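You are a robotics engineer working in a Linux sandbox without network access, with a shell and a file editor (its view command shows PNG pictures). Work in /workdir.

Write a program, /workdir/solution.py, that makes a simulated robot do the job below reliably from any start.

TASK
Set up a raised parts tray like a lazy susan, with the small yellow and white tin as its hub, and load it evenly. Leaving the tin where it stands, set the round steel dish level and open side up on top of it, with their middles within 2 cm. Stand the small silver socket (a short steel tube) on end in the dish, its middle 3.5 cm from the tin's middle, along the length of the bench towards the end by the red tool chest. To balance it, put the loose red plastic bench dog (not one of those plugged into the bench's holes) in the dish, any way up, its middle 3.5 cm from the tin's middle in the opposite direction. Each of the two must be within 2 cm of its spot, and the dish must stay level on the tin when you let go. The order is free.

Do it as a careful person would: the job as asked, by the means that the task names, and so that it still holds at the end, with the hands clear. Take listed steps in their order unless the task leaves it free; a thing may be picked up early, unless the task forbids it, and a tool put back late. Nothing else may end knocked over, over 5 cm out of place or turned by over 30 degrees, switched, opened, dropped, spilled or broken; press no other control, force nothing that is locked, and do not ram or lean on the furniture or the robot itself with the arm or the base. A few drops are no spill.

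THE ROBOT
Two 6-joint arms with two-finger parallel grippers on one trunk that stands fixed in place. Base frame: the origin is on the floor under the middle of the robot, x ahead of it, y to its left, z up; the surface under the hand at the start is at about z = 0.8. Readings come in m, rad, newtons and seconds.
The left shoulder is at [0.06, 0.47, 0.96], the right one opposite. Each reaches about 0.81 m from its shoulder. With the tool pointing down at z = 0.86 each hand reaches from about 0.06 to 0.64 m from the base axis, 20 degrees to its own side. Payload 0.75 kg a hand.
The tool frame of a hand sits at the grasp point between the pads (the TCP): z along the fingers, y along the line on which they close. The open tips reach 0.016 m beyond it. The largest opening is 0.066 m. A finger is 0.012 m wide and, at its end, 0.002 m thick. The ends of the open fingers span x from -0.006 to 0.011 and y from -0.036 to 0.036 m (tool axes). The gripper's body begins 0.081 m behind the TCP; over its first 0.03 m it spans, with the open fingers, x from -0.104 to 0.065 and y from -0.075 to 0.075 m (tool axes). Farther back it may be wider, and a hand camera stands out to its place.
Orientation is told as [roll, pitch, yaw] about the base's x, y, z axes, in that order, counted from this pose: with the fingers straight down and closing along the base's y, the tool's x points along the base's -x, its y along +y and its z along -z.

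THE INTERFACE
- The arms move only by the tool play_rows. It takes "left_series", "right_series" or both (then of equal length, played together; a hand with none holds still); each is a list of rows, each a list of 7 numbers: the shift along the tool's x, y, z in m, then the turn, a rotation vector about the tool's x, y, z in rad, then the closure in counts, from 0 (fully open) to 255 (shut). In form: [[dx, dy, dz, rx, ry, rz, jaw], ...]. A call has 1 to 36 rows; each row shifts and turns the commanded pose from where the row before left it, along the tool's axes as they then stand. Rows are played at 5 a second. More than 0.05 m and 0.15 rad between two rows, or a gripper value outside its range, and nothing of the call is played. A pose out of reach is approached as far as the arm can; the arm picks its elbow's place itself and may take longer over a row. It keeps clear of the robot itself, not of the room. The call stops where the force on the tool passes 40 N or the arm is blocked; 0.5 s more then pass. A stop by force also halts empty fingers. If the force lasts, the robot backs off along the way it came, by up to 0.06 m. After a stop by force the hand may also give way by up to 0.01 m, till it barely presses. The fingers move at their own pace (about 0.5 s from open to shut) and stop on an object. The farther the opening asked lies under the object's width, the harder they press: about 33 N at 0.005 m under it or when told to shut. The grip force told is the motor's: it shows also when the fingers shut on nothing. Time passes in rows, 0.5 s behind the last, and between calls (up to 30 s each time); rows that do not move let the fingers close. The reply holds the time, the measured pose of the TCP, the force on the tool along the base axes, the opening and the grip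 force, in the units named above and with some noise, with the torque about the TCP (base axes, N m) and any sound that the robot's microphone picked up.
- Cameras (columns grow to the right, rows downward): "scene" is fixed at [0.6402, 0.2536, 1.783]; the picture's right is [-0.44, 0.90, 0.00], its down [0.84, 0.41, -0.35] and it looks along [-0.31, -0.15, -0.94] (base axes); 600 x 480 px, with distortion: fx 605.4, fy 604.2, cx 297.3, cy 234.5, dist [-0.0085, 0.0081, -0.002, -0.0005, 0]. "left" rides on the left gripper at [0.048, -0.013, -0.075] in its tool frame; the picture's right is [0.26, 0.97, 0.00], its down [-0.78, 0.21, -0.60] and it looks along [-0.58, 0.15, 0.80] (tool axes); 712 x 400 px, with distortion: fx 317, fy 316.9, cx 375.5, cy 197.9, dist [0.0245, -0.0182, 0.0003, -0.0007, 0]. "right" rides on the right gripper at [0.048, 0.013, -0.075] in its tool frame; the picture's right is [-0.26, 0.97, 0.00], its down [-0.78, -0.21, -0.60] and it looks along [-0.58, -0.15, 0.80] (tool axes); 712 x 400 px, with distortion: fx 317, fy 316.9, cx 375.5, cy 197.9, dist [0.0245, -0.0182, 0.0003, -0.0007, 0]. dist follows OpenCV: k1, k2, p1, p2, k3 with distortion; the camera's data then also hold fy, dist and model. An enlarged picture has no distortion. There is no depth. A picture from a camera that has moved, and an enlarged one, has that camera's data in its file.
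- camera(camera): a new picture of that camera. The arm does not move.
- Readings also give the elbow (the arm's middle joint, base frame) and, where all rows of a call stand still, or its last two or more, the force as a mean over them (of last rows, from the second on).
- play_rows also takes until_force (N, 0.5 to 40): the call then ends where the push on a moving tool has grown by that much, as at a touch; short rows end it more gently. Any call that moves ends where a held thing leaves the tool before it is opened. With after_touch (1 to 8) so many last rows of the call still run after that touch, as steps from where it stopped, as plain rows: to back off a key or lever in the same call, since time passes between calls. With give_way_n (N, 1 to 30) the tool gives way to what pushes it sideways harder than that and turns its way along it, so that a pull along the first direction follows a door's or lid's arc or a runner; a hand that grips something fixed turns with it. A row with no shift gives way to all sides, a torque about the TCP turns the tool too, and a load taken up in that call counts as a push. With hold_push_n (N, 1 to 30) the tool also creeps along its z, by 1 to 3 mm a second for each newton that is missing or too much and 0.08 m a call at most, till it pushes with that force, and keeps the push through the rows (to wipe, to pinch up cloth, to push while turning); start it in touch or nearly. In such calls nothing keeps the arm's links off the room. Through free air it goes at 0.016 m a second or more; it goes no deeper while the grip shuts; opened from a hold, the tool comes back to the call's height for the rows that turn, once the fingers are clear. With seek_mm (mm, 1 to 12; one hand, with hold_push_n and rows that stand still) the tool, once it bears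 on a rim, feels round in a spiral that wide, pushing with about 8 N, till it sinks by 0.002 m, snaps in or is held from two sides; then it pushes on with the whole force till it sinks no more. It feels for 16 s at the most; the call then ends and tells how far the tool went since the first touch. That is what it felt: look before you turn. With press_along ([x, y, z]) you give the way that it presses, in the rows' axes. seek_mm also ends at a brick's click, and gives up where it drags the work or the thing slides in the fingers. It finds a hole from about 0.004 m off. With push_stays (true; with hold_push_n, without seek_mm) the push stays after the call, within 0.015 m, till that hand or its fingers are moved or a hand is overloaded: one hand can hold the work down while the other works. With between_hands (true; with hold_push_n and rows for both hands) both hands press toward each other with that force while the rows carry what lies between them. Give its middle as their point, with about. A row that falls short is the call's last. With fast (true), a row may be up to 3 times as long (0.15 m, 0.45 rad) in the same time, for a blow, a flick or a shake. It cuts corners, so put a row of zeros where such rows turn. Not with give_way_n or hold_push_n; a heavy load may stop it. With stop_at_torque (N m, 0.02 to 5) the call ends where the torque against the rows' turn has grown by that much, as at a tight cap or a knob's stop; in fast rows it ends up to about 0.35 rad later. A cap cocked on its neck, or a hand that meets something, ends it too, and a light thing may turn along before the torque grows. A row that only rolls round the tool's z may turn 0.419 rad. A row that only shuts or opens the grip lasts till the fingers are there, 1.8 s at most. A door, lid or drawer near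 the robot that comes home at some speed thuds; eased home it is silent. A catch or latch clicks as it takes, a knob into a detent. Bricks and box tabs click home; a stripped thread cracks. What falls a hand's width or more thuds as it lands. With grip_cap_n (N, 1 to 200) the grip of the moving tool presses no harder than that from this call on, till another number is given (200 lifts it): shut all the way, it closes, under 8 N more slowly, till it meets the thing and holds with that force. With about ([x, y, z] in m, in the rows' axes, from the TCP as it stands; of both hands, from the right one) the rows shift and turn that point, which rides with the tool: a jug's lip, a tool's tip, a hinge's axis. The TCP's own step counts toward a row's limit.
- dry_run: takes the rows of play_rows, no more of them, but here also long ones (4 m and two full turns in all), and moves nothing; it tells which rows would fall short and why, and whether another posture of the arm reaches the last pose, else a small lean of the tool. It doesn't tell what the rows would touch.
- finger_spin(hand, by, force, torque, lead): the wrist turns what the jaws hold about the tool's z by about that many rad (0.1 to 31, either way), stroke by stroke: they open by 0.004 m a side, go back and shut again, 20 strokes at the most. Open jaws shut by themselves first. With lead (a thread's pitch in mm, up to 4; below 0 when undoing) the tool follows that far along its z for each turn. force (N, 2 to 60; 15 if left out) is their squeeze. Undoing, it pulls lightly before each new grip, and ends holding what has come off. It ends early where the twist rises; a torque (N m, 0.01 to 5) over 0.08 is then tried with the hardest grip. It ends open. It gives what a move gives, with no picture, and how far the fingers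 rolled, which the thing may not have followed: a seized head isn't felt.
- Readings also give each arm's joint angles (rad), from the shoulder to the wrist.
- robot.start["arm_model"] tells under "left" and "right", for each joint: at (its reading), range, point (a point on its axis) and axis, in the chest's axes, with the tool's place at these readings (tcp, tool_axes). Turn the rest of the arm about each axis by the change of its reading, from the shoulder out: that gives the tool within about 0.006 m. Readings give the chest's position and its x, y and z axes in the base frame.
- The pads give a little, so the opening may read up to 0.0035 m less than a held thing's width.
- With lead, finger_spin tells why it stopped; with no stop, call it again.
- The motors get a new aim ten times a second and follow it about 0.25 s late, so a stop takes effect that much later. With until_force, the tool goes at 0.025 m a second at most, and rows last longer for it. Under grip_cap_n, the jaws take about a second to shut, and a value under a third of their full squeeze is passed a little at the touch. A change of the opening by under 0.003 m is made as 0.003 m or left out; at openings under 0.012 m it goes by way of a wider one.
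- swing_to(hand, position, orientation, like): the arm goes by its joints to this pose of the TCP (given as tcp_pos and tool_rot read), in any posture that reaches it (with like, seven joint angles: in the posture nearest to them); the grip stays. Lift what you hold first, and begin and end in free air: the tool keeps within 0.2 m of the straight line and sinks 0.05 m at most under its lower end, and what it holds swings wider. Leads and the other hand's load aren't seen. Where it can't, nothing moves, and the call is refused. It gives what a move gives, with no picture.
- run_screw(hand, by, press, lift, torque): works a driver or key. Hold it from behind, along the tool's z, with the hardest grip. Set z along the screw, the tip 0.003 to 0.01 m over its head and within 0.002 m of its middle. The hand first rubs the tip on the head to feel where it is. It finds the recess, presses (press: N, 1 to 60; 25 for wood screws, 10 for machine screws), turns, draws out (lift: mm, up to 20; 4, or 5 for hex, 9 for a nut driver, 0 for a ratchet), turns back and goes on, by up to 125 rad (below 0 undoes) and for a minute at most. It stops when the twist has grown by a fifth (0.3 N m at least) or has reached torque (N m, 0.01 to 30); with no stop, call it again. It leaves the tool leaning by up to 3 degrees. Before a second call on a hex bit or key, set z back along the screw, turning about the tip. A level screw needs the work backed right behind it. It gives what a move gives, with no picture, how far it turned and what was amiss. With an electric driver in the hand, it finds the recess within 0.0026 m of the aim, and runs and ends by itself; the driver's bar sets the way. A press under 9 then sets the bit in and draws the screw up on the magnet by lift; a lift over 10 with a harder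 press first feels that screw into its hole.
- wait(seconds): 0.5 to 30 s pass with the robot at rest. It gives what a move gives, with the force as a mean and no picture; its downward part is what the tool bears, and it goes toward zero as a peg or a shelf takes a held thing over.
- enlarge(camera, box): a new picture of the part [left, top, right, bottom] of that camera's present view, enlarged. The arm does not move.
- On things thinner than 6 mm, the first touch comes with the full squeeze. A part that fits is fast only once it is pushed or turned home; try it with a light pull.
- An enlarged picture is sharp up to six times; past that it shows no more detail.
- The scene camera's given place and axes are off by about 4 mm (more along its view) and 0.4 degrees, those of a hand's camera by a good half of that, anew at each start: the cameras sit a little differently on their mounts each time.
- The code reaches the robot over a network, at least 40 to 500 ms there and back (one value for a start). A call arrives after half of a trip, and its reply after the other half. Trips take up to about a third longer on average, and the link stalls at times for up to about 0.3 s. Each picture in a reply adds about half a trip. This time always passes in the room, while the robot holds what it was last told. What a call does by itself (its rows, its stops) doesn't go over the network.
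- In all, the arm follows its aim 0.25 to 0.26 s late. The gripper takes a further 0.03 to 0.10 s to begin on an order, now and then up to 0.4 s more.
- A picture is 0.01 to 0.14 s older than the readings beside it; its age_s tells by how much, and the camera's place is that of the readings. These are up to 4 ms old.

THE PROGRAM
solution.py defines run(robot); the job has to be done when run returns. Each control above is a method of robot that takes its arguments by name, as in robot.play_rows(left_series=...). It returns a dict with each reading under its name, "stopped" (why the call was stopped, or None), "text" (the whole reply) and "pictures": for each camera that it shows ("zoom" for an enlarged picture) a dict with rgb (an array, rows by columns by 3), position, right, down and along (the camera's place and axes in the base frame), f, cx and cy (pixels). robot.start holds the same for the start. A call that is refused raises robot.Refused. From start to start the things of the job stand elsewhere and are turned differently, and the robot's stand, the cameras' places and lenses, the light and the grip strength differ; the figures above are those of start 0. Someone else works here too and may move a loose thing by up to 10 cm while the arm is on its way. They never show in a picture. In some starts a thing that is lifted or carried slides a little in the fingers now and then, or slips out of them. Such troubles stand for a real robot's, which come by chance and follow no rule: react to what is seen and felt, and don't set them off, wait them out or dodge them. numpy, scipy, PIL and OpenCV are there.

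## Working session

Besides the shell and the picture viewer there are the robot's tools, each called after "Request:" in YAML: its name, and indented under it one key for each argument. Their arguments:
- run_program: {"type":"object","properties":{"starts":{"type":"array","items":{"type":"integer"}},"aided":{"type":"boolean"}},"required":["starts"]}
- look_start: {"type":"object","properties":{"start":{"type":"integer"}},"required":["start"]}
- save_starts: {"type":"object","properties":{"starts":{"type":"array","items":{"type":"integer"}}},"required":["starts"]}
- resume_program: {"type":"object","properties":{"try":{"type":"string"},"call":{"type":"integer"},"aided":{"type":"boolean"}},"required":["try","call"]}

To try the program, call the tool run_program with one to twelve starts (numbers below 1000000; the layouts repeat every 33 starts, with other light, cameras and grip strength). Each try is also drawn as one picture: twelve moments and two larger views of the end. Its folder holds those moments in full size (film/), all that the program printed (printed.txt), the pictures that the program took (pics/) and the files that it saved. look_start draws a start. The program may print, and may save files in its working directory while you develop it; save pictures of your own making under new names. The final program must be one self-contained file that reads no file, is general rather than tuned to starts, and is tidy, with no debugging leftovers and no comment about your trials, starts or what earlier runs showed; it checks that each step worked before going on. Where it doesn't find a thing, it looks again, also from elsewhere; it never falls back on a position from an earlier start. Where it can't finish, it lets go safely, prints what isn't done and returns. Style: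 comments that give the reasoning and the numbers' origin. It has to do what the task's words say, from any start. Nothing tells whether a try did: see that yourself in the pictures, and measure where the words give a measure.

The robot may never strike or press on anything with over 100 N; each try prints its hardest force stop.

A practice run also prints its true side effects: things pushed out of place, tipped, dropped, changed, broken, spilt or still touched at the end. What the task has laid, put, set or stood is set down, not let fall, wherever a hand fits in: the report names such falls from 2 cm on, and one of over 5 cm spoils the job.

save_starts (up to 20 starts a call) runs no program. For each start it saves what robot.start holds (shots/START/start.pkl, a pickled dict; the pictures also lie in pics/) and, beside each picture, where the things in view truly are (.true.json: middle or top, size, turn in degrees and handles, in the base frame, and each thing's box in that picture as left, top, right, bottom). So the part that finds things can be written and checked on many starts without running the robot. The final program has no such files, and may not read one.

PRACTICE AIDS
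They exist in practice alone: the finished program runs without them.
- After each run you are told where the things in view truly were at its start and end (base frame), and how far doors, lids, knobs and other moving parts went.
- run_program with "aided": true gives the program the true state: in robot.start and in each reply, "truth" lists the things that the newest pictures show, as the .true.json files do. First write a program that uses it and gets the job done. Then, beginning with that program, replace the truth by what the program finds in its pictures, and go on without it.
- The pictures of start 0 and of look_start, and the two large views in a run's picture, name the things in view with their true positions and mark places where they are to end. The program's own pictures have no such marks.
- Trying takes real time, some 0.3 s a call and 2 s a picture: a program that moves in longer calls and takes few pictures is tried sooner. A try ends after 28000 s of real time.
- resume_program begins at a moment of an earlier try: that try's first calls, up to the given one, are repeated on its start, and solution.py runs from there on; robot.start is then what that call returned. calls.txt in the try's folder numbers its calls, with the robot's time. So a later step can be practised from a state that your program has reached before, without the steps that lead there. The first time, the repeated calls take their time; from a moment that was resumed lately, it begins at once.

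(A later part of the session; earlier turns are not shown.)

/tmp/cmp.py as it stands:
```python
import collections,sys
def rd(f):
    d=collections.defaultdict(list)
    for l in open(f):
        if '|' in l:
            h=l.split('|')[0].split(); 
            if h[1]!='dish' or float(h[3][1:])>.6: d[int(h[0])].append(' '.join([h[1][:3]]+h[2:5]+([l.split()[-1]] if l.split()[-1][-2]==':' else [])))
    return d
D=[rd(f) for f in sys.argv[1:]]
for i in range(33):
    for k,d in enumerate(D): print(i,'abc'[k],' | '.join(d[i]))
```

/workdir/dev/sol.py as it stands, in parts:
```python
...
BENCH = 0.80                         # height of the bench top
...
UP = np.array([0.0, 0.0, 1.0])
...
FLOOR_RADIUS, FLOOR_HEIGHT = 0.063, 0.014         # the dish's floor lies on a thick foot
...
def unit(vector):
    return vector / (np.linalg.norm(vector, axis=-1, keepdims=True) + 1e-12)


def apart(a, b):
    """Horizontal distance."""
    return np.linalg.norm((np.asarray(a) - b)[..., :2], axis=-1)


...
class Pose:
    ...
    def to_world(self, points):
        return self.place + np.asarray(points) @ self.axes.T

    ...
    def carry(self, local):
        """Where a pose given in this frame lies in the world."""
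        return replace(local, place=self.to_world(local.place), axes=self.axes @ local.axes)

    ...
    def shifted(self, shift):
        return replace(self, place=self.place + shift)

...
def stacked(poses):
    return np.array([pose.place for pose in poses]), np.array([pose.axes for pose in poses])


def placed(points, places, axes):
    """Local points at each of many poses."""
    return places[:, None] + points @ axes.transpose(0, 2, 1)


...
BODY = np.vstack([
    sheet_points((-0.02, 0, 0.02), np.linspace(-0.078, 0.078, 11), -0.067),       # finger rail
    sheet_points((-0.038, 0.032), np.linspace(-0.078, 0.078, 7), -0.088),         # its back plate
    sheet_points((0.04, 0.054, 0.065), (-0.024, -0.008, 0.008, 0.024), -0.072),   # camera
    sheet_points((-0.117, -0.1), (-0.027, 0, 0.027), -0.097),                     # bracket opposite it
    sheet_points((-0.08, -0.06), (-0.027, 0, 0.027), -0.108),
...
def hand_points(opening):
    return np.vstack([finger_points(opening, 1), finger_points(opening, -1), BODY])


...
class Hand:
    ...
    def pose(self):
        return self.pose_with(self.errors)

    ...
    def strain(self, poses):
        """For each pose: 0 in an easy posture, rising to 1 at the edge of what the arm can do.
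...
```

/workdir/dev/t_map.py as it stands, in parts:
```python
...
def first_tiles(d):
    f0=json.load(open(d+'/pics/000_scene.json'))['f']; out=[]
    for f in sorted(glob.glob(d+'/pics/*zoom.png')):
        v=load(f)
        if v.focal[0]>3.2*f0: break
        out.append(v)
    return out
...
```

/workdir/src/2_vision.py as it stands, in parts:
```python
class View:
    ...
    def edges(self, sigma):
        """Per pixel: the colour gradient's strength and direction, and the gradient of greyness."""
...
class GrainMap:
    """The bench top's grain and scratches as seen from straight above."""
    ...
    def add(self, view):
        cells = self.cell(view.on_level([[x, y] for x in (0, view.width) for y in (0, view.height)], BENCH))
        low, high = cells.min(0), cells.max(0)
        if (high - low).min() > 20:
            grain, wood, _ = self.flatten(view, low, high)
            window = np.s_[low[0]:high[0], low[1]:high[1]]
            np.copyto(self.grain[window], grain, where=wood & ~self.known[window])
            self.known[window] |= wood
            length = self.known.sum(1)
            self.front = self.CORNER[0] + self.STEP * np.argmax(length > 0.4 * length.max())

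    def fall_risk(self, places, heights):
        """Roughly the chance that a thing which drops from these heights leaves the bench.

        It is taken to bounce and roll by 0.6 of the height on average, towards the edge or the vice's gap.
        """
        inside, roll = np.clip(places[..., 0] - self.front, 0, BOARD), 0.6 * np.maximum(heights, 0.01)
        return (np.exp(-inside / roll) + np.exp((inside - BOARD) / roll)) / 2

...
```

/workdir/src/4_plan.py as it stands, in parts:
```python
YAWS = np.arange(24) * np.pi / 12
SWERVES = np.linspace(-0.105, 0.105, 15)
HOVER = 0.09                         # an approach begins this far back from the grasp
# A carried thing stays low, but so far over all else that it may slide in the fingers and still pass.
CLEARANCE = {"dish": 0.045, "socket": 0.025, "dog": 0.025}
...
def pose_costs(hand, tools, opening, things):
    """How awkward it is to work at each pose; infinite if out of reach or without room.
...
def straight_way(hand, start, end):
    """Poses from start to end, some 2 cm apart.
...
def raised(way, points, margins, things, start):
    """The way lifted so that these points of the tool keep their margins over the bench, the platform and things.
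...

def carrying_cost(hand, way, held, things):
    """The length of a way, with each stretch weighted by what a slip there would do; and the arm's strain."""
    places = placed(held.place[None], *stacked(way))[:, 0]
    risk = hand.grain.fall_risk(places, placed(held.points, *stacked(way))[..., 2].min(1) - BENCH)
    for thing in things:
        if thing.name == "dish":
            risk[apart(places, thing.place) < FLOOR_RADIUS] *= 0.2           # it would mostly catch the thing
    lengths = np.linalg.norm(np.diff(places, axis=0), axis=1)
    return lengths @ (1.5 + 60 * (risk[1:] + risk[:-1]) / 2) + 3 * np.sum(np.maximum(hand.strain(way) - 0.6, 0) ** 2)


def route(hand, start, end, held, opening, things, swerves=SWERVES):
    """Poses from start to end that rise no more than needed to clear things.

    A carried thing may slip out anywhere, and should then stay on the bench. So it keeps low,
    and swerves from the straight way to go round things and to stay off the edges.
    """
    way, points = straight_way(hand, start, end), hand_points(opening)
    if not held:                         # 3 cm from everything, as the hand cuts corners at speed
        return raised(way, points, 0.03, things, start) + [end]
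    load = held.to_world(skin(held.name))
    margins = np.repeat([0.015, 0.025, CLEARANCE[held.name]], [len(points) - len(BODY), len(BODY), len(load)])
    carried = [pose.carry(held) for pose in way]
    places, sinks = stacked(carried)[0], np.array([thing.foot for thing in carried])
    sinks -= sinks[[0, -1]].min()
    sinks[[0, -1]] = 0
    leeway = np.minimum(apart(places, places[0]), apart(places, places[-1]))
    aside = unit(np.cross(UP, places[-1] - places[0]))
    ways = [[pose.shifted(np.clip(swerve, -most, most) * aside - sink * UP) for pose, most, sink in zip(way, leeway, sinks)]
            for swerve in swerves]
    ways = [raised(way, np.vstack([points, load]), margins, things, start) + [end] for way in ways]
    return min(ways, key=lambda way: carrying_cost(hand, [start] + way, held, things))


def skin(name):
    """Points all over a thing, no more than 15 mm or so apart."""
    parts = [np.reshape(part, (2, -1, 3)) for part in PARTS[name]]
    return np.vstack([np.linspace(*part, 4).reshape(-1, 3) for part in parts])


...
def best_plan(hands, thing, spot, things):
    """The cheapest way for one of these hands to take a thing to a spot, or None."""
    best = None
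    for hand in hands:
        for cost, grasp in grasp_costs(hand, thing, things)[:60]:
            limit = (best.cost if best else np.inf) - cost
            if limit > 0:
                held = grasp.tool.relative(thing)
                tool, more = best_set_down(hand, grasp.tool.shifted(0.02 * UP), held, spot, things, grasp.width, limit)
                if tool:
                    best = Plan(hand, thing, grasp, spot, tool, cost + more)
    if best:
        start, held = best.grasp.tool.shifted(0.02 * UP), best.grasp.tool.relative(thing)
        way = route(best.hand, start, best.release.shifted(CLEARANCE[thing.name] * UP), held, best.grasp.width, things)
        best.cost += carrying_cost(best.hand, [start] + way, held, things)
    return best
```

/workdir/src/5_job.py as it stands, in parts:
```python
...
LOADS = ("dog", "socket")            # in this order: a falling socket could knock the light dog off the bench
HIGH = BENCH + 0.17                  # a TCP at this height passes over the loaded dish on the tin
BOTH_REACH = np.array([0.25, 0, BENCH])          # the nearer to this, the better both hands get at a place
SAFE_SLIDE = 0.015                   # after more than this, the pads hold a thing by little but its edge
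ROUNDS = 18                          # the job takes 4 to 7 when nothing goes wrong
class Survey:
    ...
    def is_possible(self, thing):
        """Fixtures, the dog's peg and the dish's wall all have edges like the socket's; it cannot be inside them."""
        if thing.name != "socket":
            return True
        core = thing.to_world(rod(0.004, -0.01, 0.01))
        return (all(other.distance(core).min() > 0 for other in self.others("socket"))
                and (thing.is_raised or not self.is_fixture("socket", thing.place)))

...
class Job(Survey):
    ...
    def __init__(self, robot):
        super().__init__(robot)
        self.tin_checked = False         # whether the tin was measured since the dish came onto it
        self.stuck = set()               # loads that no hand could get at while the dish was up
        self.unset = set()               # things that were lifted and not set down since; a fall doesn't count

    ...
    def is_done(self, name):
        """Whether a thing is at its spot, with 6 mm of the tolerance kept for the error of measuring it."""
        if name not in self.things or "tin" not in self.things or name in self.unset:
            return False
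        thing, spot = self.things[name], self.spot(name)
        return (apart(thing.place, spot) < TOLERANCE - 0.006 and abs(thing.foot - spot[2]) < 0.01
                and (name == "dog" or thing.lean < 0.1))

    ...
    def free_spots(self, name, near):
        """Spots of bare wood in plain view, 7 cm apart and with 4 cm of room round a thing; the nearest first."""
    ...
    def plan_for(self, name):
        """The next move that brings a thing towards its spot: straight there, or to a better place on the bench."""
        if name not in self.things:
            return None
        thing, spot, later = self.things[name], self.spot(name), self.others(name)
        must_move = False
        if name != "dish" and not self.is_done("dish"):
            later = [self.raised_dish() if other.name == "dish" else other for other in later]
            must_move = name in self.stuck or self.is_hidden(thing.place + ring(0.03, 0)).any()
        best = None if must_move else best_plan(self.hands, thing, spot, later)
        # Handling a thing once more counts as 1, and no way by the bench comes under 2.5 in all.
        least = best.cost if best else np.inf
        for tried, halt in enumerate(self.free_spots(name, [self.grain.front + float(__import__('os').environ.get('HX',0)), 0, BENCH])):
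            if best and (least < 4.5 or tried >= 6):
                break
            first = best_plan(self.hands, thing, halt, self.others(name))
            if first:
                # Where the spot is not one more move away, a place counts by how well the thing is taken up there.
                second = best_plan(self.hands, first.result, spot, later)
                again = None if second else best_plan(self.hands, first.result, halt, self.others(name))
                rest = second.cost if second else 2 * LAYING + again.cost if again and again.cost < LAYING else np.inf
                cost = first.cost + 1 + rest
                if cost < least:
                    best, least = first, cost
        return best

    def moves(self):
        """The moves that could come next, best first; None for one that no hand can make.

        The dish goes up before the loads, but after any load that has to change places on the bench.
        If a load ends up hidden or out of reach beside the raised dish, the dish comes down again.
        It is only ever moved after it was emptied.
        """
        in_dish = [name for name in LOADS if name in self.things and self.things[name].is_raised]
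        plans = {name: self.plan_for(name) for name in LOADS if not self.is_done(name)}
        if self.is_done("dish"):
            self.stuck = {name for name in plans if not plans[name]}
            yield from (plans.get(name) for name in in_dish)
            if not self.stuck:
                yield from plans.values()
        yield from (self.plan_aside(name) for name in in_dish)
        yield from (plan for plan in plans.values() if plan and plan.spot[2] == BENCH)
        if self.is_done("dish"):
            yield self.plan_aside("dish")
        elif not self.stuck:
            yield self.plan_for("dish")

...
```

```bash
cd /workdir && python - <<'E'
def sub(path,old,new):
    s=open(path).read(); assert s.count(old)==1,(path,old,s.count(old)); open(path,'w').write(s.replace(old,new))

sub('src/2_vision.py','''            length = self.known.sum(1)
            self.front = self.CORNER[0] + self.STEP * np.argmax(length > 0.4 * length.max())
''','''            length = self.known.sum(1)           # the edge is the first long line of wood; stray specks are short
            self.front = self.CORNER[0] + self.STEP * np.argmax(length > 0.25 * length.max())
''')
sub('src/2_vision.py','''        It is taken to bounce and roll by 0.6 of the height on average, towards the edge or the vice's gap.
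''','''        It is taken to bounce and roll by about half the height, towards the edge or the vice's gap.
''')

sub('src/4_plan.py','''SWERVES = np.linspace(-0.105, 0.105, 15)
''','''SWERVES = np.arange(-7, 8) * 0.015   # sideways from the straight way; the widest takes a load round the tin
''')
s=open('src/4_plan.py').read()
a=s.index('def carrying_cost('); b=s.index('def skin(')
s=s[:a]+'''def carrying_cost(hand, way, held, things):
    """The risk of a carry, in the units of pose_costs.

    Every stretch counts by its length and by what a slip there would do: 10 cm cost 0.15 close over
    the board's middle, and 1.3 at the height of the raised dish. A pose at the edge of reach costs 1.2.
    """
    places = placed(held.place[None], *stacked(way))[:, 0]
    risk = hand.grain.fall_risk(places, placed(held.points, *stacked(way))[..., 2].min(1) - BENCH)
    for thing in things:
        if thing.name == "dish":
            risk[apart(places, thing.place) < FLOOR_RADIUS] *= 0.2           # it would mostly catch the thing
    lengths = np.linalg.norm(np.diff(places, axis=0), axis=1)
    return lengths @ (1.5 + 60 * (risk[1:] + risk[:-1]) / 2) + 30 * np.sum(np.maximum(hand.strain(way) - 0.8, 0) ** 2)


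def route(hand, start, end, held, opening, things, swerves=SWERVES):
    """Poses from start to end that rise no more than needed to clear things.

    A carried thing may slip out anywhere, and should then stay on the bench. So it keeps low,
    and swerves from the straight way to go round things and to stay off the edges.
    """
    way, points = straight_way(hand, start, end), hand_points(opening)
    if not held:                         # 3 cm from everything, as the hand cuts corners at speed
        return raised(way, points, 0.03, things, start) + [end]
    # Fingers that hold a thing have to stay lower than that.
    load = held.to_world(skin(held.name))
    margins = np.repeat([0.015, 0.025, CLEARANCE[held.name]], [len(points) - len(BODY), len(BODY), len(load)])
    carried = [pose.carry(held) for pose in way]
    places, feet = stacked(carried)[0], np.array([thing.foot for thing in carried])
    sinks = np.r_[0, feet[1:-1] - feet[[0, -1]].min(), 0]            # down to the lower end's level
    leeway = np.minimum(apart(places, places[0]), apart(places, places[-1]))     # a swerve begins and ends at 45 degrees
    aside = unit(np.cross(UP, places[-1] - places[0]))
    ways = [[pose.shifted(shift * aside - sink * UP) for pose, shift, sink in zip(way, np.clip(swerve, -leeway, leeway), sinks)]
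            for swerve in swerves]
    return min((raised(way, np.vstack([points, load]), margins, things, start) + [end] for way in ways),
               key=lambda way: carrying_cost(hand, [start] + way, held, things))


'''+s[b:]
open('src/4_plan.py','w').write(s)
sub('src/4_plan.py','''    if best:
        start, held''','''    if best:                             # the carry is slow to work out, so it is only added for the best grasp
        start, held''')

sub('src/5_job.py','''BOTH_REACH = np.array([0.25, 0, BENCH])          # the nearer to this, the better both hands get at a place
''','')
sub('src/5_job.py','''        # Handling a thing once more counts as 1, and no way by the bench comes under 2.5 in all.
        least = best.cost if best else np.inf
        for tried, halt in enumerate(self.free_spots(name, [self.grain.front + float(__import__('os').environ.get('HX',0)), 0, BENCH])):
''','''        # Handling a thing once more counts as 1, and no way by the bench comes under 4.5 in all.
        least = best.cost if best else np.inf
        handy = np.array([self.grain.front + 0.11, 0, BENCH])        # well on the board, and in reach of both hands
        for tried, halt in enumerate(self.free_spots(name, handy)):
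''')
sub('src/5_job.py','''        """Fixtures, the dog's peg and the dish's wall all have edges like the socket's; it cannot be inside them."""
        if thing.name != "socket":
            return True
''','''        """Whether a thing can rest there. The vice's red handles show just beyond the bench's edge."""
        if thing.place[0] < self.grain.front - 0.005:
            return False
        if thing.name != "socket":
            return True
        # Fixtures, the dog's peg and the dish's wall all have edges like the socket's; it cannot be inside them.
''')
sub('src/5_job.py','''        self.unset = set() ''','''        self.lost = set()                # loads that were not to be seen even with the dish down
        self.unset = set() ''')
sub('src/5_job.py','''        It is only ever moved after it was emptied.
        """
        in_dish = [name for name in LOADS if name in self.things and self.things[name].is_raised]
        plans = {name: self.plan_for(name) for name in LOADS if not self.is_done(name)}
        if self.is_done("dish"):
            self.stuck''','''        It is only ever moved after it was emptied. Where a load is lost, the rest is still done.
        """
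        self.lost = (self.lost if self.is_done("dish") else set(LOADS)) - set(self.things)
        self.stuck -= self.lost
        in_dish = [name for name in LOADS if name in self.things and self.things[name].is_raised]
        plans = {name: self.plan_for(name) for name in LOADS if not self.is_done(name) and name not in self.lost}
        if self.is_done("dish"):
            if not plans:
                return
            self.stuck''')
E
python dev/build.py; python - <<'E'
import sys; sys.path.insert(0,'/workdir/dev')
import os; os.chdir('/workdir')
from t_map import *
for d in sorted(glob.glob('runs/029*')+glob.glob('runs/03[01]*')):
    g=GrainMap()
    for v in first_tiles(d): g.add(v)
    print(d[-2:],round(g.front,4),end=' | ')
print(); print(g.fall_risk(np.array([[g.front+.135,0,0]]*2),np.array([.025,.14]))*6+.15)
E
(python dev/t_route.py $(seq 0 16) > /tmp/r_a.txt 2>&1 & python dev/t_route.py $(seq 17 32) > /tmp/r_b.txt 2>&1; wait); cat /tmp/r_a.txt /tmp/r_b.txt > /tmp/r_new.txt; grep TOTAL /tmp/r_new.txt; python /tmp/cmp.py /tmp/r_new.txt
```

```text
20 0.2675 | 21 0.3225 | 22 0.2695 | 23 0.279 | 24 0.279 | 25 0.27 | 26 0.2745 | 27 0.3235 | 28 0.328 | 29 0.274 | 30 0.273 | 31 0.271 | 32 0.2795 | 
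[0.15074046 1.35275723]
TOTAL {'dish': 55.4, 'dog': 42.2, 'socket': 60.4, 'moves': 59.0, 'strain': 2.0} 105
TOTAL {'dish': 52.6, 'dog': 42.8, 'socket': 64.9, 'moves': 59.0, 'strain': 0.8} 117
0 a soc c1.1 s0.2 e0.2 5,-19:3 | dog c3.5 s0.7 e2.6 | soc c4.9 s0.9 e4.0
1 a dog c1.0 s0.0 e0.0 15,-15:3 | dog c3.2 s0.5 e2.4 | soc c4.9 s0.5 e5.3
2 a dog c2.8 s0.5 e2.4 | soc c3.9 s0.8 e3.3
3 a dog c0.9 s0.0 e0.0 13,-14:3 | dog c3.0 s0.4 e2.3 | soc c5.6 s1.0 e3.6
4 a dog c3.1 s0.5 e2.5 | soc c4.5 s0.5 e3.6
5 a dog c2.7 s0.0 e2.5 | soc c3.2 s0.0 e3.6
6 a dog c2.8 s0.0 e2.5 | soc c3.5 s0.6 e3.6
7 a dog c1.1 s0.2 e0.0 18,-13:3 | dog c3.0 s0.4 e2.4 | soc c5.5 s0.9 e3.2
8 a dog c2.7 s0.0 e2.4 | soc c3.4 s0.4 e3.3
9 a soc c0.9 s0.1 e0.0 7,-17:3 | dog c4.4 s0.7 e2.7 | soc c3.4 s0.3 e3.7
10 a dog c2.8 s0.0 e2.5 | soc c3.5 s0.3 e2.8
11 a dog c2.5 s0.0 e2.4 | soc c3.6 s0.6 e3.4
12 a dog c2.7 s0.0 e2.7 | soc c3.1 s0.0 e3.5
13 a soc c1.0 s0.0 e0.1 4,-10:3 | dog c4.3 s0.6 e2.3 | soc c4.3 s0.8 e4.0
14 a dog c3.2 s0.1 e2.3 | soc c5.9 s1.0 e2.9
15 a soc c1.4 s0.0 e0.6 7,12:3 | dog c2.9 s0.0 e2.8 | soc c2.8 s0.4 e2.6
16 a dog c3.1 s0.4 e2.5 | soc c4.4 s0.5 e3.1
17 a dog c1.2 s0.0 e0.0 15,14:3 | dog c2.9 s0.2 e2.6 | soc c3.2 s0.0 e3.6
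18 a dog c2.9 s0.0 e2.8 | soc c3.4 s0.2 e3.6
19 a soc c1.1 s0.2 e0.1 5,-13:3 | dog c3.2 s0.4 e2.2 | soc c3.1 s0.0 e3.5
20 a dog c2.7 s0.0 e2.5 | soc c4.8 s0.2 e5.3
21 a soc c1.0 s0.0 e0.1 4,-19:3 | dog c5.2 s0.5 e3.5 | soc c4.2 s0.3 e4.0
22 a dog c3.3 s0.0 e2.4 | soc c5.1 s0.4 e4.3
23 a soc c0.9 s0.0 e0.2 9,-11:3 | dog c4.2 s0.6 e3.2 | soc c3.7 s0.5 e2.9
24 a dis c4.4 s0.8 e3.7 | dog c2.9 s0.0 e2.6 | soc c5.2 s0.0 e7.0
25 a dog c3.1 s0.0 e3.4 | soc c3.1 s0.0 e3.2
26 a dog c1.2 s0.1 e0.0 19,-13:2 | soc c1.4 s0.1 e0.3 23,5:3 | dog c3.4 s0.5 e2.8 | soc c3.2 s0.3 e3.2
27 a dog c3.3 s0.3 e2.7 | soc c5.7 s1.0 e3.2
28 a soc c1.3 s0.1 e0.4 4,-12:3 | dog c2.5 s0.0 e2.2 | soc c3.9 s0.0 e4.5
29 a soc c1.7 s0.2 e0.5 11,-24:3 | dog c3.6 s0.4 e2.6 | soc c5.0 s0.7 e3.2
30 a dog c0.8 s0.0 e0.0 11,-17:3 | dog c2.6 s0.0 e2.3 | soc c4.4 s0.2 e4.7
31 a soc c1.5 s0.2 e0.2 5,-14:3 | dog c4.2 s0.7 e2.3 | soc c3.5 s0.3 e3.7
32 a dog c1.3 s0.0 e0.3 11,-15:3 | dog c2.5 s0.1 e2.3 | soc c3.5 s0.4 e3.2
```

```bash
cd /workdir && md5sum solution.py dev/final_v2.py dev/sol.py && ls && ls dev src && wc -l src/*.py && cat dev/build.py
```

```text
939ec9ee28412f79e6bbb3deebd50e21  solution.py
939ec9ee28412f79e6bbb3deebd50e21  dev/final_v2.py
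f82af77aa6a49ad71bb1c0fb7cda1eaa  dev/sol.py
dev
pics
runs
shots
solution.py
src
src_v2
start0
view
dev:
__pycache__
base.py
brief.sh
build.py
crop.py
final_v1.py
final_v2.py
fric.py
harness.py
idn.py
idn2.py
judge.py
kin.py
mkset.py
reg0.py
reg1.py
scenario_bounce.py
scenario_dishdrop.py
scenario_drops.py
scenario_putdown.py
set.pkl
sheet.py
show.py
sol.py
sol_v2.py
t_all.py
t_coarse.py
t_col.py
t_conf.py
t_dog.py
t_edge.py
t_empty.py
t_fallen.py
t_false.py
t_hold.py
t_indish.py
t_light.py
t_lying.py
t_map.py
t_mask.py
t_mem.py
t_plan.py
t_prof.py
t_reg.py
t_route.py
t_sight.py
t_sock.py
t_standmap.py
t_tin.py
tips.py

src:
1_geometry.py
2_vision.py
3_arm.py
4_plan.py
5_job.py
  283 src/1_geometry.py
  430 src/2_vision.py
  196 src/3_arm.py
  261 src/4_plan.py
  460 src/5_job.py
 1630 total
import glob,sys
src='\n\n'.join(open(f).read().rstrip('\n')+'\n' for f in sorted(glob.glob('/workdir/src/[0-9]_*.py')))
open('/workdir/dev/sol.py','w').write(src)
if len(sys.argv)>1:
    open('/workdir/solution.py','w').write(src if sys.argv[1]=='final' else "import sys; sys.path.insert(0,'/workdir/dev')\nfrom harness import run\n")
```

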